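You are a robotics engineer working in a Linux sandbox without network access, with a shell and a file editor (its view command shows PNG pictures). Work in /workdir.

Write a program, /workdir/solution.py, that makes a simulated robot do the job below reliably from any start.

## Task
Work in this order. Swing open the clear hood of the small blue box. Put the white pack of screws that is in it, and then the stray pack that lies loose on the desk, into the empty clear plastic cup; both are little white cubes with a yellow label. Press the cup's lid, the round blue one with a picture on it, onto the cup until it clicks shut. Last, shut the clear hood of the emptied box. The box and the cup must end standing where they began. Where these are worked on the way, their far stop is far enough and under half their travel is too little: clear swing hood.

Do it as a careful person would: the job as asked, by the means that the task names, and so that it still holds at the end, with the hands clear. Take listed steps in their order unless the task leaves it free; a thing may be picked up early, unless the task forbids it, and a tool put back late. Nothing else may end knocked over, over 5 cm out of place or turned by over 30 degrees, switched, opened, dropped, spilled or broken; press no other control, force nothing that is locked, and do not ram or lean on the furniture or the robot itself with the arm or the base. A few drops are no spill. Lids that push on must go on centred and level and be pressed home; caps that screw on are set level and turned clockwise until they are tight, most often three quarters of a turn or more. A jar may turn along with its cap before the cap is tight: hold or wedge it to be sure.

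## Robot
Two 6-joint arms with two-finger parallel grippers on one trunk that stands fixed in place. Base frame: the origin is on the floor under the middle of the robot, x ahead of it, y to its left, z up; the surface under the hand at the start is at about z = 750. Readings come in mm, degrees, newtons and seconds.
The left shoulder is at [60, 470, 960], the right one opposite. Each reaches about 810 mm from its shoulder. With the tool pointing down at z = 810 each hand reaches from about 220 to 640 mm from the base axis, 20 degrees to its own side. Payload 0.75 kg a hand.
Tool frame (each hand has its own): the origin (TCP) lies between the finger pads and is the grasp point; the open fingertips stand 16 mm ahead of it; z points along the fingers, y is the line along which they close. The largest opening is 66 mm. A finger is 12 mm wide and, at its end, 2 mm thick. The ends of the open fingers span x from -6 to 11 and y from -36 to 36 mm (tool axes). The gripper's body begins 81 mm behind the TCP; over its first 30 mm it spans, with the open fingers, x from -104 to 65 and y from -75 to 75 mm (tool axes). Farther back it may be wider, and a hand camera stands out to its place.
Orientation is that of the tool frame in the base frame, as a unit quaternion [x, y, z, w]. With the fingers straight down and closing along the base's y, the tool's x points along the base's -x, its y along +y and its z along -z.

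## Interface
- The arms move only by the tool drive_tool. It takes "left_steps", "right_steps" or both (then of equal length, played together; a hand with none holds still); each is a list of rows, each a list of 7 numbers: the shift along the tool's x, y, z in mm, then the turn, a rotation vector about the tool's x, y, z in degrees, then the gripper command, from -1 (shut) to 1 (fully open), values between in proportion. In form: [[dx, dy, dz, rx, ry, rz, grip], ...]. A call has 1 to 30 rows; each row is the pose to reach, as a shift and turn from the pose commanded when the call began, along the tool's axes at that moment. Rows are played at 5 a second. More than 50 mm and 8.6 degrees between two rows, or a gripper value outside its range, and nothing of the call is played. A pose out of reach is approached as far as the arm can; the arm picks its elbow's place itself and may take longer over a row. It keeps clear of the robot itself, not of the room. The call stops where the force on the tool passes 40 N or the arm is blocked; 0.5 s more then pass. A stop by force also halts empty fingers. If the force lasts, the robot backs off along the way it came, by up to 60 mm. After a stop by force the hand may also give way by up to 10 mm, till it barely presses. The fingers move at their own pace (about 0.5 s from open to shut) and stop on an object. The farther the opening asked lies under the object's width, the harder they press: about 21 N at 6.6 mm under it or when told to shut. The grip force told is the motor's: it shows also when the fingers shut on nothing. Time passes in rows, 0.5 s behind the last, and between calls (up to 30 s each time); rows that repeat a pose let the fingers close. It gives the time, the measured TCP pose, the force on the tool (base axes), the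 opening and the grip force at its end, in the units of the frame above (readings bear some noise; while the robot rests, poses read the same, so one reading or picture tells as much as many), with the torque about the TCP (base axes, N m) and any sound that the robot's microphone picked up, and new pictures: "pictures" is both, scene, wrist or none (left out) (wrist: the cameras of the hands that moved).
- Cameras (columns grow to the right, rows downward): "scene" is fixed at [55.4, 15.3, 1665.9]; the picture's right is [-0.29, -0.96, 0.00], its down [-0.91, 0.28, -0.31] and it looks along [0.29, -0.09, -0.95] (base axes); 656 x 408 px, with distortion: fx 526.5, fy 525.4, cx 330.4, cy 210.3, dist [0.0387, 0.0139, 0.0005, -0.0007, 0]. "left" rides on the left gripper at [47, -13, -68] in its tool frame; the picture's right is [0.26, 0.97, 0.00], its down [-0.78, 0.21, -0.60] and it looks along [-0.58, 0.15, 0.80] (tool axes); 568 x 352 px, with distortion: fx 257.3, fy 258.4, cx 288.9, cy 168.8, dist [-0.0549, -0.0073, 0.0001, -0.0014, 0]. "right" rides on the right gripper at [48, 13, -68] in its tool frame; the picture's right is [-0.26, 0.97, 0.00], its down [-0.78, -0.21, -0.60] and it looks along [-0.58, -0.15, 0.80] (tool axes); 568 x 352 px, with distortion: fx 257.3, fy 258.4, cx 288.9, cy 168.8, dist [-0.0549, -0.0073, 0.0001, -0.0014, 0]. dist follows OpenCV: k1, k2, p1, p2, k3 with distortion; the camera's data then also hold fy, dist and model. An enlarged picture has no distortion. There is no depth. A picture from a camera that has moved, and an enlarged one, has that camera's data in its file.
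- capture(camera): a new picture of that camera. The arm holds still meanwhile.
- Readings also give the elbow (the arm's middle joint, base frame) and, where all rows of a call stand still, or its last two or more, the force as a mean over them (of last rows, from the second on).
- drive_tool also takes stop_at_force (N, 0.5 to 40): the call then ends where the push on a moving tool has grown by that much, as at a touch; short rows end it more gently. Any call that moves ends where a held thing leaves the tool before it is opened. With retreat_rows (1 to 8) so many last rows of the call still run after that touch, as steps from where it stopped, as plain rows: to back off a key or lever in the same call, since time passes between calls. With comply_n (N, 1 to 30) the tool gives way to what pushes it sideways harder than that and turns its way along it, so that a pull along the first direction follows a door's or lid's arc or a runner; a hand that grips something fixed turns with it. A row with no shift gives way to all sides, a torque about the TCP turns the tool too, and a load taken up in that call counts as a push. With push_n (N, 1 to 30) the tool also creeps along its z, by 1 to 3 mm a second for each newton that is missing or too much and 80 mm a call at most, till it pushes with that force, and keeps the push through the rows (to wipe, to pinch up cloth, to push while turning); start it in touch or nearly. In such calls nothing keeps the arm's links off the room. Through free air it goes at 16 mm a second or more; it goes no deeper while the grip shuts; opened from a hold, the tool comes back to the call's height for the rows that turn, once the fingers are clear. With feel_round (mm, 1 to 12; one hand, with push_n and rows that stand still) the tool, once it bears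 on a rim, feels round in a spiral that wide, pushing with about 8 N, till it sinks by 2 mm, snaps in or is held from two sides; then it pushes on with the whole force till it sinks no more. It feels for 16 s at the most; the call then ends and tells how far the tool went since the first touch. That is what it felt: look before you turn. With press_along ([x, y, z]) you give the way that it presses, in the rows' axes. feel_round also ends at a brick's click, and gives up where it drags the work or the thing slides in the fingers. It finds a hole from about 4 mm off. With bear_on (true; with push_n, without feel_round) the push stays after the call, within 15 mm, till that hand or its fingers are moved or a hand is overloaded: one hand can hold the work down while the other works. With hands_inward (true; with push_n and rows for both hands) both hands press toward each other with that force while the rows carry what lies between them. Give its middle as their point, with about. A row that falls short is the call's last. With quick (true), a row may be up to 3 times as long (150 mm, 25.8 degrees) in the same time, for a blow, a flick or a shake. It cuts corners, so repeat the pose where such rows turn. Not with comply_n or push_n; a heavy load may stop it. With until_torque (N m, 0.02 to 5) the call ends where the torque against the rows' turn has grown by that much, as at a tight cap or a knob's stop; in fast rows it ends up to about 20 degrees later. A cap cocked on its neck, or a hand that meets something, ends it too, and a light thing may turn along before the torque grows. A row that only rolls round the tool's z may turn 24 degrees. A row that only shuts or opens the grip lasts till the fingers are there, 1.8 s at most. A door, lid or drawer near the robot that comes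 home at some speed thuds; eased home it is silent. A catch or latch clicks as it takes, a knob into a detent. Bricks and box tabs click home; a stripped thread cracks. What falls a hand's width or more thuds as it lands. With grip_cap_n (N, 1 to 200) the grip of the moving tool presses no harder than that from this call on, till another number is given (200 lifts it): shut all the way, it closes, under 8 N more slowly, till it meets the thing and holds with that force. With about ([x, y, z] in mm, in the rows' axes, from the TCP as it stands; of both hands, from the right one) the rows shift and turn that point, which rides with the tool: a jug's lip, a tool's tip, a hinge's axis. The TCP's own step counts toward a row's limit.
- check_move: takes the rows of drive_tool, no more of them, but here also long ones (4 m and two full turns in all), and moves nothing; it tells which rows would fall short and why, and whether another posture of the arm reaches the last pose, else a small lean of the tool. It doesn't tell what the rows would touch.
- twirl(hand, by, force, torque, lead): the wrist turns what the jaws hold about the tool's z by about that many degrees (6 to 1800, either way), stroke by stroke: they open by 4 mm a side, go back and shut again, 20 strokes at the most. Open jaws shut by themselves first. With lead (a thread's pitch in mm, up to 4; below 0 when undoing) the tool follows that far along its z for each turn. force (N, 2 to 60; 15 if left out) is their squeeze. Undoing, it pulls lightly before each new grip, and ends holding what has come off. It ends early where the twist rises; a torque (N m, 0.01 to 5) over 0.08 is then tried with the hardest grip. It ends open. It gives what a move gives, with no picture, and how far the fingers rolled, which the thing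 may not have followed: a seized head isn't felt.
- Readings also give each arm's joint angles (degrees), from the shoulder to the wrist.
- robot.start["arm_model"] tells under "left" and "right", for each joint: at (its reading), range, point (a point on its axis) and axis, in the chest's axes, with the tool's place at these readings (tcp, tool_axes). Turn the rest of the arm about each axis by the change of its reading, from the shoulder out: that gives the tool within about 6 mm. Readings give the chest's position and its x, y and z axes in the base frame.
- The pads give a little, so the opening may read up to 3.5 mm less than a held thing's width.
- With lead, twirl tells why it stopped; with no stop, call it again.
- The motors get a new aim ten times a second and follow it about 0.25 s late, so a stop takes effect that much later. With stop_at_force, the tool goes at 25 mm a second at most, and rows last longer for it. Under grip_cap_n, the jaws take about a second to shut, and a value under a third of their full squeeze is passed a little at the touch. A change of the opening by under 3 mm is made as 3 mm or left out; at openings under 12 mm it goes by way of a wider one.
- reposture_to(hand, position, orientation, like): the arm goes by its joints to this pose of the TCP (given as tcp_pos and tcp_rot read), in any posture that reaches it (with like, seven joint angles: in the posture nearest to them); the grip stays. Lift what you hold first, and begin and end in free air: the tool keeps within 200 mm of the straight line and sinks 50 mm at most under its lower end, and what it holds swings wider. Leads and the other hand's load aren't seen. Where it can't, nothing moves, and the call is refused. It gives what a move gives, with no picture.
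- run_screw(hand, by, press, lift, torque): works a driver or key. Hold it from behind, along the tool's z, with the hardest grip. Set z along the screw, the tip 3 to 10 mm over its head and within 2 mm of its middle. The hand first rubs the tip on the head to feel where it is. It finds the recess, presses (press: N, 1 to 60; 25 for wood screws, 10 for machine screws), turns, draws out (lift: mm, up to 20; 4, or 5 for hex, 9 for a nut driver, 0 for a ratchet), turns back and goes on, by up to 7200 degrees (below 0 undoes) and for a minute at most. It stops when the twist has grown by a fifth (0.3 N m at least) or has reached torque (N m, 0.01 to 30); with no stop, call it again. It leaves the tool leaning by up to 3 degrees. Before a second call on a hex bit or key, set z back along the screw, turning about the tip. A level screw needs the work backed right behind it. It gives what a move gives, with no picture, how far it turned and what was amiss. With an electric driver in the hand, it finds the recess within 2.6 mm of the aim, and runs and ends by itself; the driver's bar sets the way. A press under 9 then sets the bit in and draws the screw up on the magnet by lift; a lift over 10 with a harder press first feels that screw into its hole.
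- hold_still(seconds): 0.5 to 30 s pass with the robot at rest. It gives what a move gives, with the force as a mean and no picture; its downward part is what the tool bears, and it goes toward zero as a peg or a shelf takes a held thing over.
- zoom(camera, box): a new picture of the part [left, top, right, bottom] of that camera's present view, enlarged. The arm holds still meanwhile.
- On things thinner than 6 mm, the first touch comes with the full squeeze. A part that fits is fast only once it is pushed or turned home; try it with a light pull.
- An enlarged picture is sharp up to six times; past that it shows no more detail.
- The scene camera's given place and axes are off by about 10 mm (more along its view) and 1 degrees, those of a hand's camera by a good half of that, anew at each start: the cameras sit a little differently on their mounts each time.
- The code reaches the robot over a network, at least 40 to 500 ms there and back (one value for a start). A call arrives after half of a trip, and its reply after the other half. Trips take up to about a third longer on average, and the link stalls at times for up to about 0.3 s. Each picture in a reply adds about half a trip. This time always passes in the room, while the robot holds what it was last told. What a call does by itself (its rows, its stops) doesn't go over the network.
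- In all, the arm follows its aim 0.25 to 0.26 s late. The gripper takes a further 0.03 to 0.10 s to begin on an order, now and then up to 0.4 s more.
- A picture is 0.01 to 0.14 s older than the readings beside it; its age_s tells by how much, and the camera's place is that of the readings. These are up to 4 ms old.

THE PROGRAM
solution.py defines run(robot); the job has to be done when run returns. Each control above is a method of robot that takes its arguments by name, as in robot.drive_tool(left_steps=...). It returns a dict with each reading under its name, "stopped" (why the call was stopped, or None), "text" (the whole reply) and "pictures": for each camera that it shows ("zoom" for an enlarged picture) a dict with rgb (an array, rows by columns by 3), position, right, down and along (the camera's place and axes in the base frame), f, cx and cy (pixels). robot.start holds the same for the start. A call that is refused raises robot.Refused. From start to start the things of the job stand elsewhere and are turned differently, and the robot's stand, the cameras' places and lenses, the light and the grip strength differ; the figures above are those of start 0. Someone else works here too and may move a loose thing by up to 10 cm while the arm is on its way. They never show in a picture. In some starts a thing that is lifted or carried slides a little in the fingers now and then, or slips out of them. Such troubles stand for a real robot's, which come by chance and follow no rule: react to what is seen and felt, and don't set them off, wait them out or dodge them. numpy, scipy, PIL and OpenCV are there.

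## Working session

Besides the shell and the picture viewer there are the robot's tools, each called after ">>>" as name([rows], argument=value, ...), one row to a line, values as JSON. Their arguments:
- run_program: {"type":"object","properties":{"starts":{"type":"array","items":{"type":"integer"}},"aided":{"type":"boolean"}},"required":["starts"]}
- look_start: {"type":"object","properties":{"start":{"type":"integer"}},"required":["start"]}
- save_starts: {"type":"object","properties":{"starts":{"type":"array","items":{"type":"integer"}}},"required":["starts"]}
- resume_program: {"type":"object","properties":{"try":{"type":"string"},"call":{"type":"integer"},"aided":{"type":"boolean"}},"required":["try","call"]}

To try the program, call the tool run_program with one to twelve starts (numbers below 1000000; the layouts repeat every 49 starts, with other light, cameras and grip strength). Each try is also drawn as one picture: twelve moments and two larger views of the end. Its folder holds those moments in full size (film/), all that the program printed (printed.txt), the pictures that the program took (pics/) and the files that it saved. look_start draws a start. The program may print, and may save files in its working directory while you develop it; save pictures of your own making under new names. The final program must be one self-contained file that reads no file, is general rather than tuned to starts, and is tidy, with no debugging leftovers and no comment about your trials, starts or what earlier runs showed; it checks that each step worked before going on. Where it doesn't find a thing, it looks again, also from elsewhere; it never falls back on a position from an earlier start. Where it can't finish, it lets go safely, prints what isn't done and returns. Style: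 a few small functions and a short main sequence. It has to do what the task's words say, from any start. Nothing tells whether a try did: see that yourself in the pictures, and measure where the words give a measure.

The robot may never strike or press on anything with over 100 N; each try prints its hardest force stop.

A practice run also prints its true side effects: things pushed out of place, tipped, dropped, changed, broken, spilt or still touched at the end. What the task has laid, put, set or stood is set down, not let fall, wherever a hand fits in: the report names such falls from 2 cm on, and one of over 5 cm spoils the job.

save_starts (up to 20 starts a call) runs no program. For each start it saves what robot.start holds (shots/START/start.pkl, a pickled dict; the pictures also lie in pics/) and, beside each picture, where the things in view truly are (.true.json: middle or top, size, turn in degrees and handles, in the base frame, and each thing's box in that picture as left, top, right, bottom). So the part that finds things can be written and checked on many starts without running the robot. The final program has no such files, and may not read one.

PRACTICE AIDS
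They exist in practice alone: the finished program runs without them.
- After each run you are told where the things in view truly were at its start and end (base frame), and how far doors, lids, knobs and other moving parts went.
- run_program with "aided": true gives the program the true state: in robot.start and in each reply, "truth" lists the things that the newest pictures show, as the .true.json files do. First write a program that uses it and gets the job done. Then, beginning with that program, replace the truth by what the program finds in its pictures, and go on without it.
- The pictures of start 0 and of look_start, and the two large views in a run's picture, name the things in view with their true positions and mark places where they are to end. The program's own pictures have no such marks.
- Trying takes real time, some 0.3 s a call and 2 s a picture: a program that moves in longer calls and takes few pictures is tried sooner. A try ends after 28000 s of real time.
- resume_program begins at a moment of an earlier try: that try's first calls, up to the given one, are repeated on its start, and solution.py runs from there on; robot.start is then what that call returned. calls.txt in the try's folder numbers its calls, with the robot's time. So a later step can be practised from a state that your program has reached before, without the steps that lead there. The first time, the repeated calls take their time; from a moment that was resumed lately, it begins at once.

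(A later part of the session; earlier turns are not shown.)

```bash
cd /workdir && cat src/e_job.py
```

```text
# ---------------------------------------------------------------- finding things and ways to them

class Job:
    """The two hands, what each thing may look like, where it was last seen, and where it has to end."""

    def __init__(self, robot):
        self.robot, self.things, self.homes, self.misses, self.troubles = robot, {}, {}, [], 0
        self.wanted = {"box": [BOX], "lid": [LID, FALLEN], "cup": [CUP], "stray": [PACK, TIPPED]}
        self.untouched = True       # the box's pack has not been reached for yet
        self.left, self.right = Hand(robot, "left"), Hand(robot, "right")

    def use(self, hand):
        (self.right if hand is self.left else self.left).park()
        return hand

    def others(self, *names):
        return [thing for name, thing in self.things.items() if name not in names]

    def place(self, name, pos, kind=None):
        kind = kind or self.things[name].kind
        self.things[name] = self.things[name]._replace(kind=kind, pos=at_height(pos, kind.level))

    def see(self, hand, name, radius=20):
        sight = hand.sight(self.things[name], radius)
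        if sight is None:
            self.misses.append((name, self.things[name].pos))
        self.things[name] = must(sight, f"the {name} is not where it was")
        return sight


def scene_views(job, centres):
    overview = View(job.robot.capture(camera="scene")["pictures"]["scene"])
    return [View(job.robot.zoom(camera="scene", box=overview.window(centre, 160))["pictures"]["zoom"])
            for centre in centres]


def overlook(job, point):
    """Bring the nearer hand to where its camera has a point well in view."""
    hand = job.use(job.left if point[1] >= 0 else job.right)
    rot = attitude(hand.bearing(point))
    hand.travel(at_height(point, CRUISE + 80) + 150 * backward(rot), rot)
    return hand


def hand_views(job, centres):
    return [overlook(job, centre).look(centre, 160) for centre in centres]


def search(job, viewer):
    """The best sight of each wanted thing on the whole desk, or None if one of them does not show."""
    centres = [vec(x, y, DESK + 50) for y in (200, 0, -200, -400) for x in (290, 490)]
    views, found = viewer(job, centres), {}
    for name, kinds in job.wanted.items():
        avoid = [sight for other, sight in found.items() if (name, other) != ("pack", "box")]
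        sights = [recognise(view, kind, centre, 145, avoid, 0.7 if viewer is scene_views else 3)
                  for view, centre in zip(views, centres) for kind in kinds]

        def merit(sight):
            missed = sum(apart(sight.pos, pos) < 45 for missing, pos in job.misses if missing == name)
            return sight.match * 0.8 ** missed - min(apart(sight.pos, job.things.get(name, sight).pos), 100) / 800

        sight = max(sights, key=merit)
        log('survey', name, sight.kind.level, sight.pos, np.array(sorted(s.match for s in sights)[-6:]) * 100, TRUTH(job.robot, sight)) #DBG
        if sight.match < sight.kind.least:
            print(f"The {name} does not show.")
            return None
        found[name] = sight._replace(pos=at_height(sight.pos, sight.kind.level), rot=turn([0, 0, heading(sight.rot[:, 0])]))
    return found


def survey(job, viewer):
    """Find the things, if need be with the hands' cameras, and set their places right by a close look at the box."""
    found = must(search(job, viewer) or viewer is scene_views and search(job, hand_views), "a thing is not to be seen")
    job.things.update(found)
    shift = view_box(job).pos - found.pop("box").pos
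    for name, sight in found.items():
        job.place(name, sight.pos + shift)
    job.see(overlook(job, job.things["cup"].pos), "cup", 40)


def backward(rot):
    """The level direction away from where a hand's camera looks."""
    return unit(at_height(rot[:, 0], 0))


def choose(hand, places, rots, things, opening, slide=0):
    """The first attitude in which the hand reaches each place of its fingertips and keeps clear of the things.

    It may have to slide up to the first place from so far back.
    """
    points = hull(opening) + TIP
    for margin, span in product((16, 7), SPAN):
        for rot in rots:
            tcps = [place - rot @ TIP for place in places]
            tcps += [hand.drawn_in(over, rot) for tcp in tcps for over in (tcp - 55 * rot[:, 2], at_height(tcp, CRUISE))]
            if all(clearance(tcp + points @ rot.T, things) > margin for tcp in tcps + [tcps[0] + slide * backward(rot)]) and all(
                    hand.reaches(tcp, rot, span + 1) for tcp in tcps):
                return rot
    return None


def attitudes(hand, point, pitches, yaws=range(0, 360, 15)):
    """Attitudes in the order of liking: upright first, and facing away from the shoulder."""
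    bearing = hand.bearing(point)
    pairs = [((yaw - bearing + 180) % 360 - 180, pitch) for yaw in yaws for pitch in pitches]
    pairs.sort(key=lambda pair: abs(pair[0]) + 10 * abs(pair[1]))
    return [attitude(bearing + yaw, pitch) for yaw, pitch in pairs if abs(yaw) <= 95]


def home_in(job, hand, name, rot, gaps):
    """Come down on a thing along the fingers, looking at it from each of these distances."""
    thing = job.things[name]
    hand.travel(thing.pos - gaps[0] * rot[:, 2], rot)
    thing = job.see(hand, name, 55)
    for gap in gaps[1:]:
        hand.move(hand.drawn_in(thing.pos - gap * rot[:, 2], rot), rot)
        thing = job.see(hand, name)
    return thing


def on_box(box, x, z, y=0):
    """A point measured from the middle of the hood's axis."""
    return box.pos + box.rot @ [x, y, HINGE + z]


def free_spots(job, name, near, room):
    """Places on the desk before the box with this much room round them, the near and roomy ones first.

    After trouble the order is stirred, so that a bad choice is not repeated.
    """
    corner = at_height(job.things["box"].pos, DESK)
    spots = [corner + [x, y, 0] for x in range(-170, -49, 20) for y in range(-400, 1, 20)]
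    rated = [(spot, clearance(spot, job.others(name))) for spot in spots]
    rated.sort(key=lambda pair: apart(pair[0], near) - 3 * min(pair[1], 85) + np.random.uniform(0, 30 * job.troubles))
    return [spot for spot, free in rated if free > room]


# ---------------------------------------------------------------- taking and setting down

SLIDE = 24.0                # how far beside a round thing the fingers come down


def close_on(job, hand, name, force):
    """Shut the fingers on a thing and note how it sits in them."""
    thing = job.things[name]
    width = hand.grip(0, force)
    must(thing.kind.width - 8 < width < thing.kind.width + 3, f"the {name} is not in the fingers")
    hand.load = Load(name, (thing.pos - hand.pos) @ hand.rot, -np.degrees(np.arcsin(hand.rot[2, 0])))


def release(job, hand, back):
    """Open the fingers where they are and draw them back; the thing is taken to stand where it was held."""
    job.place(hand.load.name, hand.pos + hand.rot @ hand.load.offset)
    hand.load = None
    hand.grip(min(hand.width + 16, OPEN))
    hand.move(hand.pos + back, step=8)
    hand.opening = OPEN


def way_to(job, hand, name, pitches, thing=None):
    """The attitude in which to take a thing, or one that would lie so; a pack is taken by two of its sides."""
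    thing = thing or job.things[name]
    yaws = heading(thing.rot[:, 0]) + np.arange(0, 360, 90 if thing.kind.square else 15)
    tips = at_height(thing.pos, max(thing.kind.top - 11, DESK + 2))
    return choose(hand, [tips], attitudes(hand, tips, pitches, yaws), job.others(name),
                  min(thing.kind.width + 18, OPEN), SLIDE if name == "lid" else 0)


def spot_for(job, hand, kind):
    """A spot for what the hand holds where the right hand can take it from above: its pose there, and the hand's attitude."""
    name, _, pitch = hand.load
    for lean, spot in product((0, 15), free_spots(job, name, hand.pos, 55)):
        rot = choose(hand, [spot + 10 * UP], attitudes(hand, spot, [min(pitch, 50)]), job.others(name), OPEN)
        if rot is not None:
            thing = Sight(kind, at_height(spot, kind.level), turn([0, 0, heading(rot[:, 1])]), (), 1)
            if way_to(job, job.right, name, [lean], thing) is not None:
                return thing, rot
    raise Trouble(f"there is no room for the {name}")


def set_down(job, hand):
    name, offset, _ = hand.load
    kind = job.things[name].kind
    thing, rot = spot_for(job, hand, PACK if kind is BOXED else FALLEN if kind is LID else kind)
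    place = thing.pos + 2 * UP - rot @ offset
    hand.travel(place + 25 * UP, rot)
    hand.move(place, rot, 6)
    job.things[name] = thing
    release(job, hand, 45 * UP)


def pinch(job, hand, name, rot, depth, force):
    """Take a round thing by its rim; the fingers come down beside it and slide in level."""
    hand.opening = OPEN
    thing = home_in(job, hand, name, rot, (110, 55))
    aside, depth = SLIDE * backward(rot), min(depth, thing.pos[2] - DESK - 2)
    hand.move(thing.pos + aside + 8 * UP - rot @ TIP, rot)
    hand.move(thing.pos + aside - depth * UP - rot @ TIP, rot, 6, within=1.5)
    thing = job.things[name] = hand.sight(thing, 10) or thing
    hand.move(thing.pos - depth * UP - rot @ TIP, rot, 5)
    close_on(job, hand, name, force)
    return thing


# ---------------------------------------------------------------- the hood

ASTRIDE = 60.0              # the fingers' opening on the hood, so that opening them fully frees it
# The hand's leans in a twist; the arch's shape lets it open best when upright and shut best when leant back.
OPENING, SHUTTING = np.linspace(24, 8, 6), np.linspace(18, 45, 10)


def arch(angle):
    return outline(np.insert(ARCH, 1, 0, 1), 240)[:, 0] @ turn([0, angle, 0]).T


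def stance(job, least):
    """How the left hand gets at the hood, one finger before it and one behind, leaning back by least or more.

    Gives a function to the tool's pose from the fingertips' place and their lean.
    """
    box = job.things["box"]
    for pitch in (0, 10, 20):
        def pose(x, z, lean, pitch=pitch):
            rot = box.rot @ turn([0, -lean, 0]) @ attitude(-90, pitch)
            return on_box(box, x, z) - rot @ TIP, rot

        if job.left.reaches(*pose(0, 22, least), SPAN[0] + 0.7 * pitch):
            break
    return pose


def before_box(job, thing):
    """Would the left hand meet this thing while it works the hood, or reaches into the full box?"""
    box = job.things["box"]
    poses = [stance(job, SHUTTING[0])(-13, 13, SHUTTING[-1])]
    if in_box(job):
        poses.append((on_box(box, -24, -14), box.rot @ attitude(0, 57)))
    return min(clearance(pos + (hull(OPEN) + TIP) @ rot.T, [thing]) for pos, rot in poses) < 16


def view_box(job):
    """Look at the box from the side, where the hood's angle shows."""
    hand = job.use(job.left)
    hand.opening = OPEN
    fresh = apart(hand.pos, job.things["box"].pos) > 100
    for offset in ([-45, 0, 165], [-20, 0, 122])[not fresh:]:
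        rot = job.things["box"].rot @ turn([0, -25, 0]) @ attitude(-90)
        hand.travel(on_box(job.things["box"], 0, -15) - rot @ offset, rot)
        box = job.see(hand, "box", 45 if fresh else 30)
    return box


def twist_hood(job, leans, pushes):
    """Set the fingers astride the hood, slide the box home, and turn the hood past its catch, bearing down ever harder."""
    hand, box, place = job.left, job.things["box"], stance(job, min(leans))
    points = arch(box.extra[0] + leans[0])
    level = max(z for z in np.arange(0, 35, 0.5) if np.ptp(points[points[:, 2] > z, 0]) > ASTRIDE)
    chord = points[points[:, 2] > level, 0]

    def pose(lean, gap=0, shift=0):
        x, _, z = turn([0, -lean, 0]) @ [(chord.min() + chord.max()) / 2, 0, level + gap]
        pos, rot = place(x, z, lean)
        return pos + shift, rot

    hand.opening = ASTRIDE
    hand.move(*pose(leans[0], 55))
    hand.move(*pose(leans[0], 5), 8)
    hand.follow([pose(leans[0])] * 2, 10)
    log('touch', leans[0], hand.pos - pose(leans[0])[0], hand.width, vec(*hand.reply['left_contact_force'])) #DBG
    must(abs(hand.pos[2] - pose(leans[0])[0][2]) < 8, "the hood is not between the fingers")
    way = job.homes.setdefault("box", box.pos) - box.pos
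    hand.follow([pose(leans[0], 0, part * way) for part in easing(np.linalg.norm(way) / 4)], 13)
    job.place("box", box.pos + way)
    with suppress(Trouble):     # a catch that gives can stop the arm; the next look tells what came of it
        for lean, push in zip(leans, np.minimum(pushes[0] + 2.5 * np.arange(len(leans)), pushes[1])):
            hand.follow([pose(lean, 0, way)], push)
            log('twist', lean, push, hand.pos - pose(lean, 0, way)[0], hand.width, vec(*hand.reply['left_contact_force']), STATE(job.robot)[:1]) #DBG
            if hand.clicked and leans is SHUTTING:
                break
    hand.opening = OPEN
    hand.follow([(hand.pos, hand.rot)] * 2, 0)
    hand.move(hand.pos - 50 * hand.rot[:, 2], step=8)


def roll_hood(job, first, last):
    """Take the loose hood along with the shut fingertips, from one angle off the upright to another."""
    hand, place = job.left, stance(job, 18)
    points = arch(job.things["box"].extra[0])
    radius = np.interp(first, np.degrees(np.arctan2(points[:, 0], points[:, 2])), np.linalg.norm(points, axis=1))

    def pose(angle, gap):
        x, _, z = turn([0, angle, 0]) @ UP * (radius + gap)
        return place(x, z, 25)

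    hand.opening = 0
    hand.move(*pose(first, 35))
    hand.move(*pose(first, 4), 7)
    hand.follow([pose(angle, -5) for angle in np.r_[first, np.linspace(first, last, 15)]], 0)
    log('roll', last, hand.pos - pose(last, 0)[0], vec(*hand.reply['left_contact_force']), STATE(job.robot)[:1]) #DBG
    hand.move(*pose(last, 8), 6)
    hand.move(at_height(hand.pos, DESK + 135))


def open_hood(job):
    bring_cup(job)
    pushes, at_stop = iter([(14, 22), (18, 26), (22, 28), (22, 30)]), False
    for _ in range(10):
        angle = view_box(job).extra[0]
        if at_stop and angle > HOOD_TRAVEL - 7:
            return
        at_stop = angle > HOOD_TRAVEL - 25
        if angle < 9:
            twist_hood(job, OPENING, must(next(pushes, None), "the hood's catch does not give"))
        else:
            roll_hood(job, 6, 6 + min(45, HOOD_TRAVEL + 10 - angle))
    raise Trouble("the hood does not open")


def shut_hood(job):
    if before_box(job, job.things["cup"]):
        bring_cup(job)
    pushes = iter([(17, 33), (23, 36), (23, 38)])
    for _ in range(10):
        angle = view_box(job).extra[0]
        if job.left.clicked and angle < 8:
            return
        job.left.clicked = False
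        if angle > 12:
            roll_hood(job, -8, -8 - min(45, angle + 3))
        else:
            twist_hood(job, SHUTTING, must(next(pushes, None), "the hood's catch does not take"))
    raise Trouble("the hood does not shut")


# ---------------------------------------------------------------- the packs

ANY_PITCH = (0, 15, -15, 30, -30, 40, -40)


def in_box(job):
    """Is the box's pack still in it?"""
    return job.untouched or "pack" in job.things and apart(job.things["pack"].pos, job.things["box"].pos) < 35


def aim_at_label(job, hand):
    """Find the box's pack by its label, as the hand sees it on its way in."""
    pack = job.things["pack"]
    view = hand.look(pack.pos - 10 * UP, 45)
    label = max((snap(view, label_model, pack.pos + pack.rot @ [0, y, z], pack.rot, [1.5, 6, 3, 2, 2, 2], 14)
                 for y, z in product((-10, -5, 0, 5, 10), (-4, 0, 4))), key=lambda sight: sight.match)
    log('label', label.pos - pack.pos, turn_of(label.rot @ pack.rot.T), label.match) #DBG
    return label.pos - pack.pos if label.match > 0.5 else np.zeros(3)


def unbox(job):
    """Draw the pack out from under the open hood and set it on the desk."""
    if job.things["box"].extra[0] < HOOD_TRAVEL - 7:
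        open_hood(job)
    bring_cup(job)
    hand = job.use(job.left)
    box = home_in(job, hand, "box", job.things["box"].rot @ attitude(0, 30), (150, 105))
    job.things["pack"] = box._replace(kind=BOXED, pos=at_height(box.pos, BOXED.level))
    job.wanted["pack"], job.untouched = [PACK, TIPPED], False
    pack, box = job.see(hand, "pack", 25), box._replace(pos=hand.recall(BOX))
    x, y, _ = (pack.pos - box.pos) @ box.rot
    log('pack in box', x, y, heading(box.rot.T @ job.things['pack'].rot[:, 0])) #DBG
    rot = box.rot @ attitude(0, 57)
    grasp = on_box(box, min(x - 2, -6), -23, y) - rot @ [0, 0, 16]
    hand.opening = 40
    hand.move(grasp - 75 * rot[:, 2], rot)
    hand.move(grasp - 35 * rot[:, 2], rot)
    shift = aim_at_label(job, hand)
    grasp, job.things["pack"] = grasp + shift, pack._replace(pos=pack.pos + shift)
    hand.move(grasp - 27 * rot[:, 2], rot, 6, within=1.2)
    hand.move(grasp, rot, 6)
    LOOK(job, hand, job.things['pack'].pos) #DBG
    close_on(job, hand, "pack", 16)
    hand.move(grasp - 60 * rot[:, 2] + 2 * UP, rot, 6)
    hand.move(hand.pos + 70 * UP, box.rot @ attitude(0, 45))
    set_down(job, hand)


def take_pack(job, hand, name, rot):
    job.use(hand)
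    hand.opening = OPEN
    pack = home_in(job, hand, name, rot, (160, 90, 45))
    rot = turn([0, 0, (heading(pack.rot[:, 0]) - heading(rot[:, 1]) + 45) % 90 - 45]) @ rot
    grasp = at_height(pack.pos, pack.kind.top - 11) - rot @ TIP
    hand.opening = 44
    hand.move(grasp - 20 * rot[:, 2], rot, within=1.5)
    hand.move(grasp, rot, 6)
    close_on(job, hand, name, 16)
    hand.move(grasp - 45 * rot[:, 2] + 5 * UP, rot, 8)


def move_pack(job, name):
    """Fetch a pack from where it lies awkwardly to a free spot."""
    for hand in (job.right, job.left):
        rot = way_to(job, hand, name, ANY_PITCH)
        if rot is not None:
            take_pack(job, hand, name, rot)
            return set_down(job, hand)


def shows_in_cup(job, hand, name):
    """Does a look into the cup bear out that this pack lies in it? The second pack covers the first."""
    cup = job.things["cup"]
    view = hand.look(cup.pos - 35 * UP, 45)
    first, second = (recognise(view, kind, cup.pos, 8, lean=8).match for kind in STACKED)
    log('incup', first, second, STATE(job.robot)) #DBG
    return max(first, second) > 0.3 if name == "pack" else first < max(0.75, second + 0.1)


def put_in_cup(job, name):
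    """Let a pack go inside the cup's mouth, as deep as the fingers fit."""
    if in_box(job):
        unbox(job)
    bring_cup(job)
    hand = job.right
    if way_to(job, hand, name, ANY_PITCH[:3]) is None:
        move_pack(job, name)
    take_pack(job, hand, name, must(way_to(job, hand, name, ANY_PITCH[:3]), f"there is no way to the {name}"))
    rot = must(over_cup(job), "there is no way to the cup")
    cup = home_in(job, hand, "cup", rot, (105, 55))
    hand.move(cup.pos + 20 * UP - rot @ TIP, rot, within=1.5)
    _s = recognise(hand.look(cup.pos, 48), CUP, cup.pos, 20); log('lowcup', _s.pos - cup.pos, _s.match) #DBG
    hand.move(cup.pos - 4 * UP - rot @ TIP, rot, 6)
    must(hand.width > 15, f"the {name} has left the fingers")
    hand.load = None
    hand.grip(hand.width + 7)
    hand.move(cup.pos + 30 * UP - rot @ TIP, rot, 8)
    hand.opening = OPEN
    hand.move(hand.drawn_in(cup.pos + 62 * UP + 35 * backward(rot), rot), rot)
    must(shows_in_cup(job, hand, name), f"the {name} is not in the cup")
    del job.things[name], job.wanted[name]


# ---------------------------------------------------------------- the cup and its lid

def over_cup(job):
    return way_to(job, job.right, "cup", (0, 10))


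def way_for_cup(job, start, end):
    """The hand that can carry the cup low from one spot to another, and its attitude for that."""
    way, others = np.linspace(at_height(start, DESK), at_height(end, DESK), 13), job.others("cup")
    if clearance(way[2:-2], others) > job.things["cup"].kind.radius:
        for pitch, hand in product((0, 10, 20, 30), (job.right, job.left)):
            rot = choose(hand, way[::6] + 80 * UP, attitudes(hand, start, [pitch]), others, OPEN, SLIDE)
            if rot is not None:
                return end, hand, rot
    return None


def route_for_cup(job, spots):
    """The legs by which the cup gets to one of these spots: straight, or else with a stop between."""
    start = job.things["cup"].pos
    routes = [[spot] for spot in spots]
    routes += [[stop, spot] for spot in spots[:2] for stop in free_spots(job, "cup", (start + spot) / 2, 55)[:25]]
    legs = ([way_for_cup(job, *ends) for ends in zip([start] + route, route)] for route in routes)
    return must(next(filter(all, legs), None), "there is no way for the cup")


def carry_cup(job, spot, hand, rot):
    cup = pinch(job, job.use(hand), "cup", rot, 10, 8)
    job.homes.setdefault("cup", cup.pos)
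    start, place = hand.pos, hand.pos + at_height(spot - cup.pos, 0)
    hand.move(start + 15 * UP, rot, 5)
    hand.move(place + 15 * UP, rot, 10)
    hand.move(place, rot, 4)
    release(job, hand, -45 * rot[:, 2])
    must(apart(home_in(job, hand, "cup", rot, [55]).pos, spot) < 15, "the cup is not where it was set")


def suits_cup(job, spot, pitches):
    """With the cup on this spot, could the hands get at it, at the box and at the stray pack?"""
    trial = copy(job)
    trial.things = dict(job.things)
    trial.place("cup", spot)
    if way_to(trial, job.right, "cup", pitches) is None or before_box(job, trial.things["cup"]):
        return False
    return "stray" not in job.things or any(way_to(trial, hand, "stray", ANY_PITCH) is not None for hand in (job.right, job.left))


def bring_cup(job):
    """Stand the cup where it suits, with some play, unless it does so where it is."""
    cup, play = job.things["cup"], (vec(6, 10, 0), vec(-8, -4, 0), vec(5, -8, 0))
    if not suits_cup(job, cup.pos, (0, 10)):
        spots = (spot for spot in free_spots(job, "cup", cup.pos, 65)
                 if all(suits_cup(job, spot + shift, [0]) for shift in play))
        for leg in route_for_cup(job, list(islice(spots, 6))):
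            carry_cup(job, *leg)


def return_cup(job, early=False):
    """Stand the cup where it began; early, only if it leaves the way to the hood free there."""
    cup = job.things["cup"]
    home = job.homes.get("cup", cup.pos)
    if apart(home, cup.pos) > 10 and not (early and before_box(job, cup._replace(pos=home))):
        for leg in route_for_cup(job, [home]):
            carry_cup(job, *leg)


def lay_lid(job):
    """Take the lid and lay it on the cup, centred and level."""
    bring_cup(job)
    hand = job.use(job.right)
    ways = ([way_to(job, hand, name, [pitch]) for name in ("lid", "cup")] for pitch in (0, 10, 20, 30))
    rot, above = must(next((way for way in ways if way[0] is not None and way[1] is not None), None), "there is no way for the lid")
    cup = home_in(job, hand, "cup", above, (90, 35))
    lid = pinch(job, hand, "lid", rot, 9, 16)
    if lid.kind is LID:
        job.things["stand"] = lid._replace(kind=STAND)
    hand.move(hand.pos + 30 * UP, rot, 6)
    cup = cup._replace(pos=hand.recall(CUP))
    hand.travel(cup.pos + 45 * UP, above)
    middle = hand.pos + hand.rot @ hand.load.offset
    held = snap(hand.look(middle, 45), lid_model, middle, hand.rot @ rot.T, [3, 3, 3, 5, 5, .01], 12)
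    log('held', (held.pos - hand.pos) @ hand.rot, hand.load.offset, turn_of(held.rot), held.match) #DBG
    must(held.match > LID.least, "the lid has shifted in the fingers")
    rot = turn(np.degrees(np.cross(above @ hand.rot.T @ held.rot[:, 2], UP))) @ above
    seat = at_height(cup.pos, SEALED.level + 1.5) - rot @ hand.rot.T @ (held.pos - hand.pos)
    hand.move(seat + 12 * UP, rot, 6, within=1)
    hand.clicked = False
    hand.move(seat, rot, 3)
    hand.follow([(seat, rot)] * 2, 7)
    log('probe', hand.pos - seat, vec(*hand.reply['right_contact_force'])) #DBG
    must(hand.pos[2] > seat[2] - 6, "the cup is not under the lid")
    hand.follow([(seat, rot)] * 2, 1)
    log('lid', hand.pos - seat, vec(*hand.reply['right_contact_force']), hand.width, STATE(job.robot)) #DBG
    release(job, hand, 35 * UP)
    del job.things["lid"], job.wanted["lid"]
    job.wanted["cup"] = [SEALED, FALLEN]
    job.place("cup", cup.pos, SEALED)


def press_lid(job):
    """Press on the middle of the lid with the fingertips, harder and harder, till it clicks."""
    hand, rot = job.use(job.right), must(over_cup(job), "there is no way to the cup")
    touch = home_in(job, hand, "cup", rot, [50]).pos - rot @ TIP
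    hand.opening = 30
    hand.move(touch + 15 * UP, rot, within=1.5)
    hand.move(touch + 3 * UP, rot, 4)
    for push in (4, 8, 12, 16, 19, 22, 25, 27, 29, 31):
        hand.follow([(touch, rot)] * 2, push)
        log('press', push, hand.pos - touch, vec(*hand.reply['right_contact_force']), STATE(job.robot)[-2:]) #DBG
        if hand.clicked:
            break
    hand.follow([(touch, rot)] * 2, 4)
    hand.move(touch + 40 * UP, rot, 8)
    hand.opening = OPEN


def shut_cup(job):
    if job.things["cup"].kind is FALLEN:
        del job.wanted["cup"]
        job.wanted.update(lid=[FALLEN], cup=[CUP])
        raise Trouble("the lid has come off the cup")
    if "lid" in job.wanted:
        lay_lid(job)
    if not job.right.clicked:
        press_lid(job)
    must(job.right.clicked, "the lid does not click")
    home_in(job, job.right, "cup", must(over_cup(job), "there is no way to the cup"), [50])


# ---------------------------------------------------------------- the job

def let_go(job, hand):
    """Set down what a hand still holds, and take the hand away."""
    if hand.load and hand.grip(0, 8) < 12:
        job.place(hand.load.name, hand.pos)
        hand.load = None
    if hand.load and hand.load.name == "cup":
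        hand.move(at_height(hand.pos, job.things["cup"].kind.level - (hand.rot @ hand.load.offset)[2]), step=4)
        release(job, hand, 40 * UP)
    if not hand.load and hand.opening == 0 and hand.width > 12:
        hand.grip(min(hand.width + 10, OPEN))
    if hand.pos[2] < CRUISE - 30:
        hand.move(hand.pos - 60 * hand.rot[:, 2], step=8)
    if hand.load:
        set_down(job, hand)
    hand.opening = OPEN
    hand.park()


def attempt(job, step):
    """Do a step; after trouble clear the hands, find the things anew, by turns with other cameras, and try again."""
    job.troubles = 0
    for viewer in (None if job.things else scene_views, scene_views, scene_views, hand_views, scene_views, hand_views):
        try:
            if viewer:
                let_go(job, job.left)
                let_go(job, job.right)
                survey(job, viewer)
            step(job)
            return True
        except (Trouble, job.robot.Refused) as trouble:
            print("Trouble:", trouble)
            job.troubles += 1
            log('TROUBLE', trouble, STATE(job.robot)) #DBG
    return False


def run(robot):
    job = Job(robot)
    steps = [("open the hood", open_hood),
             ("put the box's pack into the cup", lambda job: put_in_cup(job, "pack")),
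             ("put the stray pack into the cup", lambda job: put_in_cup(job, "stray")),
             ("press the lid onto the cup", shut_cup),
             ("bring the cup back", lambda job: return_cup(job, early=True)),
             ("shut the hood", shut_hood),
             ("leave the cup where it began", return_cup)]
    while steps and attempt(job, steps[0][1]):
        steps.pop(0)
    for hand in (job.left, job.right):
        with suppress(Trouble, robot.Refused):
            let_go(job, hand)
    print("Not done: " + ", ".join(words for words, _ in steps) if steps else "Done.")
```

```bash
cd /workdir && cat src/a_arm.py src/d_hand.py
```

```text
import re
from collections import namedtuple
from contextlib import suppress
from copy import copy
from itertools import islice, product

import cv2
import numpy as np
from scipy.ndimage import gaussian_filter
from scipy.optimize import least_squares
from scipy.spatial.transform import Rotation

DESK = 750.0
MOUNT = (168.0, 835.0)      # front and top of the stand that the arms are fixed to
CRUISE = DESK + 180         # height of the TCP on its way over the things
UP = np.array([0.0, 0.0, 1.0])
TIP = np.array([3.2, 0.0, 16.0])    # between the fingertips, in the tool's axes
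OPEN = 66.0
SPAN = (565.0, 585.0)       # from shoulder to wrist: at ease, and at the most
JOINTS = [0, 1, 3, 4, 5, 6]
# Degrees by which each joint trails its command, going up and going down.
FRICTION = {1: np.array([.12, .6, .45, .15, .15, .15]), -1: -np.array([.12, 1.35, .45, .15, .25, .15])}
PLAY = np.array([0.8, 0.7, 1.0, 2.2, 1.8, 3.5])     # degrees by which the joints may be off their readings
STIFFNESS = 80.0            # of a joint: N mm of work per degree, for each degree that it is held back


class Trouble(Exception):
    """A step could not be done."""


def must(value, complaint):
    if value is None or np.isscalar(value) and not value:
        raise Trouble(complaint)
    return value


def vec(*values):
    return np.array(values, float)


def unit(v):
    return v / np.linalg.norm(v, axis=-1, keepdims=True)


def apart(a, b):
    """Distance seen from above."""
    return np.linalg.norm(np.asarray(a)[..., :2] - np.asarray(b)[..., :2], axis=-1)


def at_height(point, z):
    return vec(point[0], point[1], z)


def heading(direction):
    return np.degrees(np.arctan2(direction[1], direction[0]))


def turn(rotvec):
    return cv2.Rodrigues(np.radians(vec(*rotvec)))[0]


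def turn_of(matrix):
    return Rotation.from_matrix(matrix).as_rotvec(degrees=True)


def attitude(yaw, pitch=0.0):
    """Tool axes with the camera looking toward yaw and the fingers down, then leant that way by pitch."""
    return turn([0, 0, yaw]) @ turn([0, -pitch, 0]) @ np.diag([-1.0, 1, -1])


def easing(steps):
    """Parts of a way, none longer than one of so many steps, slowing toward the end."""
    return 1 - np.linspace(1, 0, int(1.3 * steps) + 2)[1:] ** 1.3


# ---------------------------------------------------------------- arms

class Arm:
    """Moves one soft arm, leading each joint by its friction.

    reading and aim are poses as the motors know them. The joints are truly off by offsets,
    which gives the tool's true pose, pos and rot.
    """

    def __init__(self, robot, side):
        self.robot, self.side = robot, side
        self.model = robot.start["arm_model"][side]
        self.chest = vec(*robot.start["chest position"])
        self.shoulder = self.chest + self.model["point"][1]
        self.wrist = np.array(self.model["tool_axes"]) @ (vec(*self.model["point"][5]) - self.model["tcp"])
        self.lead, self.offsets = dict(FRICTION), np.zeros(6)
        self.opening, self.load, self.clicked = OPEN, None, False
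        self.read(robot.start)
        self.aim = self.reading

    def read(self, reply):
        self.reply, self.width = reply, reply[self.side + "_width"]
        self.reading = vec(*reply[self.side + "_tcp_pos"]), Rotation.from_quat(reply[self.side + "_tcp_rot"]).as_matrix()
        self.joints = self.inverse(*self.reading, vec(*reply[self.side + "_joint angles"])[JOINTS])[0]
        self.clicked |= bool(re.search("heard:.*(click|snap)", reply["text"]))
        self.locate()

    def locate(self):
        self.pos, self.rot, self.jacobian = self.forward(self.joints + self.offsets)

    def forward(self, joints):
        """Tool pose and Jacobian (mm and degrees per degree) at these joint angles."""
        rot, shift, axes, points = np.eye(3), self.chest, [], []
        for j, angle in zip(JOINTS, joints):
            axis, point = unit(vec(*self.model["axis"][j])), vec(*self.model["point"][j])
            axes.append(rot @ axis)
            points.append(rot @ point + shift)
            step = turn(axis * (angle - self.model["at"][j]))
            shift, rot = shift + rot @ (point - step @ point), rot @ step
        pos = rot @ self.model["tcp"] + shift
        jacobian = np.c_[np.radians(np.cross(axes, pos - points)), axes].T
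        return pos, rot @ np.transpose(self.model["tool_axes"]), jacobian

    def inverse(self, pos, rot, joints=None):
        """Joint angles for a pose, the Jacobian there, and by how much they miss it."""
        joints = vec(*self.model["at"])[JOINTS] if joints is None else joints
        for _ in range(40):
            now, axes, jacobian = self.forward(joints)
            miss = np.r_[pos - now, turn_of(rot @ axes.T)]
            if np.linalg.norm(miss) < 0.02:
                break
            step = np.linalg.solve(jacobian.T @ jacobian + 1e-3 * np.eye(6), jacobian.T @ miss)
            joints = np.clip(joints + step / max(1, np.abs(step).max() / 15),
                             *np.array(self.model["range"])[JOINTS].T)
        return joints, jacobian, np.linalg.norm(miss)

    def reaches(self, pos, rot, span=SPAN[-1]):
        """Is the pose within reach, with the elbow and the wrist well bent?"""
        if np.linalg.norm(pos + rot @ self.wrist - self.shoulder) > span:
            return False
        joints, _, miss = self.inverse(pos, rot)
        return miss < 0.5 and 20 < joints[4] < 118 and abs(joints[5]) < 162

    def drawn_in(self, pos, rot):
        """A place brought toward the shoulder till the arm is at ease; stretched, it reads false forces."""
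        arm = pos + rot @ self.wrist - self.shoulder
        excess = np.linalg.norm(arm[:2]) - np.sqrt(SPAN[0] ** 2 - arm[2] ** 2)
        return pos - max(excess, 0) * unit(at_height(arm, 0))

    def bearing(self, point):
        return heading(point - self.shoulder)

    def send(self, poses, **options):
        """Command these poses, with one more wherever two lie too far apart for a row."""
        steps = []
        for (before, axes), (pos, rot) in zip([self.aim] + poses, poses):
            twist = turn_of(rot @ axes.T)
            if np.linalg.norm(pos - before) > 48 or np.linalg.norm(twist) > 8.3:
                steps.append(((before + pos) / 2, turn(twist / 2) @ axes))
            steps.append((pos, rot))
        for first in range(0, len(steps), 30):
            part, (pos, rot) = steps[first:first + 30], self.aim
            rows = [[*(rot.T @ (p - pos)), *turn_of(rot.T @ r), self.opening / 33 - 1] for p, r in part]
            self.read(self.robot.drive_tool(**{self.side + "_steps": np.array(rows).tolist()}, **options))
            self.aim = part[-1]
            if self.reply["stopped"]:
                self.aim = self.reading
                must(not self.load and "left the tool" in self.reply["stopped"],
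                     f"the {self.side} arm was stopped: {self.reply['stopped']}")
                return
            if "out of reach" in self.reply["text"]:
                self.aim = self.reading
                raise Trouble(f"the {self.side} arm fell short")

    def lag(self):
        """How far each joint trails its command."""
        return self.inverse(*self.aim, self.joints)[0] - self.joints

    def follow(self, poses, push=None, **options):
        """Pass through the poses, bearing down with push newtons; in free air, learn the joints' friction."""
        joints = mark = self.joints + self.offsets
        lead, run, commands = np.clip(self.lag(), -2.5, 2.5), np.zeros(6), []
        for pos, rot in poses:
            joints, jacobian, miss = self.inverse(pos, rot, joints)
            must(miss < 10, f"the {self.side} arm does not reach that far")
            change = np.where(np.abs(joints - mark) > 0.06, joints - mark, 0)
            run, mark = np.where(run * change < 0, change, run + change), mark + change
            strain = -(push or 0) * jacobian[2] / STIFFNESS
            if push is not None:
                lead = np.where(run == 0, 0, lead)
            for way in (1, -1):
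                lead = np.where(np.where(change == 0, strain, change) * way > 0.05, self.lead[way], lead)
            commands.append(self.forward(joints - self.offsets + lead + strain)[:2])
        self.send(commands + commands[-1:], **options)
        if push is None:
            for way in (1, -1):
                lag = np.clip(self.lag(), FRICTION[way] - 0.6, FRICTION[way] + 0.6)
                self.lead[way] = np.where(run * way > 0, 0.4 * self.lead[way] + 0.6 * lag, self.lead[way])

    def swing(self, pos, rot, **options):
        """Go to a pose with all joints turning evenly, which keeps the whole way within reach."""
        start, poses = self.joints + self.offsets, []
        change = self.inverse(pos, rot)[0] - start
        for part in easing(max(np.linalg.norm(change) / 5.5, np.linalg.norm(pos - self.pos) / 30)):
            point, axes, _ = self.forward(start + part * change)
            poses.append((at_height(point, max(point[2], min(self.pos[2], pos[2]) - 5)), axes))
        self.follow(poses, **options)
        log(self.side, 'swing', pos, 'err', self.pos - pos, 'low', min(p[2] for p, _ in poses)) #DBG

    def move(self, pos, rot=None, step=20, within=np.inf):
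        """Go straight to a pose, and correct till the reading is within so many mm of it."""
        rot = self.rot if rot is None else rot
        for _ in range(4):
            shift, twist = pos - self.pos, turn_of(rot @ self.rot.T)
            parts = easing(max(np.linalg.norm(shift) / step, np.linalg.norm(twist) / 5))
            self.follow([(self.pos + shift * part, turn(twist * part) @ self.rot) for part in parts])
            log(self.side, 'move', pos, 'err', self.pos - pos, turn_of(self.rot @ rot.T), 'F', vec(*self.reply[self.side + '_contact_force']), 'w', self.width) #DBG
            if np.linalg.norm(self.pos - pos) < within:
                break

    def grip(self, opening, force=200):
        self.opening = opening
        self.send([self.aim] * (4 if force == 200 else 9), grip_cap_n=force)
        log(self.side, 'grip', opening, force, '->', self.width, self.reply[self.side + '_gripper_force']) #DBG
        return self.width


# ---------------------------------------------------------------- hands

def hull(opening):
    """Points on the outside of a hand, from between its fingertips, in the tool's axes."""
    fingers = [(x, way * (opening / 2 + y), 16 - back) for back in range(0, 97, 8) for way in (1, -1)
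               for x in (8.2 + 0.21 * back, max(-1.7 - 0.35 * back, -29)) for y in (0, min(1.5 + 0.41 * back, 24))]
    camera = product((38, 55), range(-26, 27, 13), [-64])
    body = [(x, y, z) for x in np.linspace(-104, 65, 14) for z in (-81, -130)
            for y in np.linspace(-1, 1, 11) * np.interp(x, (-104, -26, 26, 65), (26, 75, 75, 30))]
    wrist = product((-45, 0, 45), (-45, 0, 45), range(-150, -251, -25))
    return np.array([*fingers, *camera, *body, *wrist]) - TIP


def clearance(points, things):
    """How far these points keep from the arms' stand and the things, each taken as a round or square column."""
    gaps = [(points[..., ::2] - MOUNT).max(-1).min()]
    for thing in things:
        kind, beyond = thing.kind, np.abs((points - thing.pos) @ thing.rot)[..., :2] - thing.kind.square
        beside = np.linalg.norm(np.maximum(beyond, 0), axis=-1) + kind.square - kind.width / 2
        gaps.append(np.maximum(beside, points[..., 2] - kind.top).min())
    return min(gaps)


def in_tool(view, pos, rot):
    """A view in the axes of a tool that has this pose."""
    return view.moved(-rot.T @ pos, rot.T)


# What a hand holds: its name, its place in the tool's axes, and the hand's pitch when it took it.
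Load = namedtuple("Load", "name offset pitch")


class Hand(Arm):
    """An arm with its camera. Its own fingers tell it how the camera sits, and the things how the joints do."""

    def __init__(self, robot, side):
        self.pictures, self.mount = [], None
        self.seen, self.last, self.clues = {}, None, []
        super().__init__(robot, side)
        self.camera = in_tool(View(robot.start["pictures"][side]), *self.reading)

    def read(self, reply):
        super().read(reply)
        picture = (reply.get("pictures") or {}).get(self.side)
        if picture and self.width > OPEN - 1:
            self.pictures.append(picture)
            self.mount, self.pictured = None, self.reading

    def grip(self, opening, force=200):
        self.last = None
        return super().grip(opening, force)

    def in_room(self, view):
        """A view given in the tool's axes, from where the camera truly is."""
        if self.mount is None:
            blend = np.mean([picture["rgb"] for picture in self.pictures], 0)
            fingers = in_tool(View({**self.pictures[-1], "rgb": blend}), *self.pictured)
            self.mount = max((snap(fingers, finger_model, vec(*shift), np.eye(3), [6, 6, 6, .4, .4, .4], 12)
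                              for shift in product((-9, 0, 9), (-9, 0, 9), (-7, 7))), key=lambda sight: sight.match)
            log(self.side, 'mount', len(self.pictures), self.mount.pos, self.mount.match) #DBG
        return in_tool(view, self.mount.pos, self.mount.rot).moved(self.pos, self.rot)

    def look(self, point, radius):
        box = self.in_room(self.camera).window(point, radius)
        picture = self.robot.zoom(camera=self.side, box=box)["pictures"]["zoom"]
        return self.in_room(in_tool(View(picture), *self.reading))

    def learn(self, sight):
        """Fit the joints' offsets to all sights so far: things stand upright at a known height, and stay put.

        A sight is kept as a matrix that gives the thing's place and tilt from the offsets and a 1.
        """
        kind, turning = sight.kind, self.jacobian[3:]
        slope = np.r_[self.jacobian[:3] + np.cross(np.radians(turning.T), sight.pos - self.pos).T, turning[:2]]
        tilt = np.degrees(np.cross(UP, sight.rot[:, 2]))[:2]
        form = np.c_[slope, np.r_[sight.pos - kind.level * UP, tilt] - slope @ self.offsets]
        self.clues += list(form[2:] / [[1.5], [kind.lean], [kind.lean]])
        if self.last is kind:
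            drift = (form - self.seen[kind.name])[:2]
            if np.linalg.norm(drift @ np.r_[self.offsets, 1]) < 3 + np.linalg.norm(drift[:, :6] * PLAY):
                self.clues += list(drift / 0.8)
        self.seen[kind.name], self.last = form, kind
        before, clues = self.rot, np.r_[self.clues, np.eye(6, 7) / PLAY[:, None]]
        self.offsets = least_squares(lambda offsets: clues @ np.r_[offsets, 1], self.offsets, loss="soft_l1").x
        self.locate()
        return sight._replace(pos=self.recall(kind), rot=turn([0, 0, heading(self.rot @ before.T @ sight.rot[:, 0])]))

    def recall(self, kind):
        """Where this hand saw such a thing last, by all that it knows now."""
        return at_height(self.seen[kind.name] @ np.r_[self.offsets, 1], kind.level)

    def sight(self, thing, radius=20):
        """Where a thing is now, if it is near where it was."""
        sight = recognise(self.look(thing.pos, thing.kind.radius + radius), thing.kind, thing.pos, radius)
        log(self.side, 'sight', sight.kind.name, sight.pos, turn_of(sight.rot), sight.extra, sight.match) #DBG
        if sight.match < thing.kind.least:
            return None
        sight = self.learn(sight)
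        log('   ->', sight.pos, 'off', self.offsets, TRUTH(self.robot, sight)) #DBG
        return sight

    def travel(self, pos, rot):
        """Go up, across and down to near a pose; to and from its parking place the arm swings round drawn in."""
        watch = {"pictures": "wrist"} if len(self.pictures) < 7 else {}
        if apart(self.pos, pos) > 40 or np.linalg.norm(turn_of(rot @ self.rot.T)) > 30:
            if self.pos[2] < CRUISE - 10:
                self.move(self.drawn_in(at_height(self.pos, CRUISE), self.rot))
            near, far = sorted((self.pos, pos), key=lambda point: apart(point, self.shoulder))
            if apart(near, self.shoulder) < 280 and abs(self.bearing(far) - self.bearing(near)) > 15:
                corner = self.shoulder + 290 * unit(at_height(far - self.shoulder, 0)) + 50 * UP
                self.swing(corner, attitude(self.bearing(far)), **watch)
            self.swing(self.drawn_in(at_height(pos, max(pos[2], CRUISE)), rot), rot, **watch)
        self.move(self.drawn_in(pos, rot), rot, 30)

    def park(self):
        """Take the hand aside, out of the scene camera's and the other arm's way."""
        place = self.shoulder + (vec(200, -30, 80) if self.side == "left" else vec(220, -130, 80))
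        if np.linalg.norm(self.pos - place) > 20:
            self.travel(place, attitude(self.bearing(place)))
```

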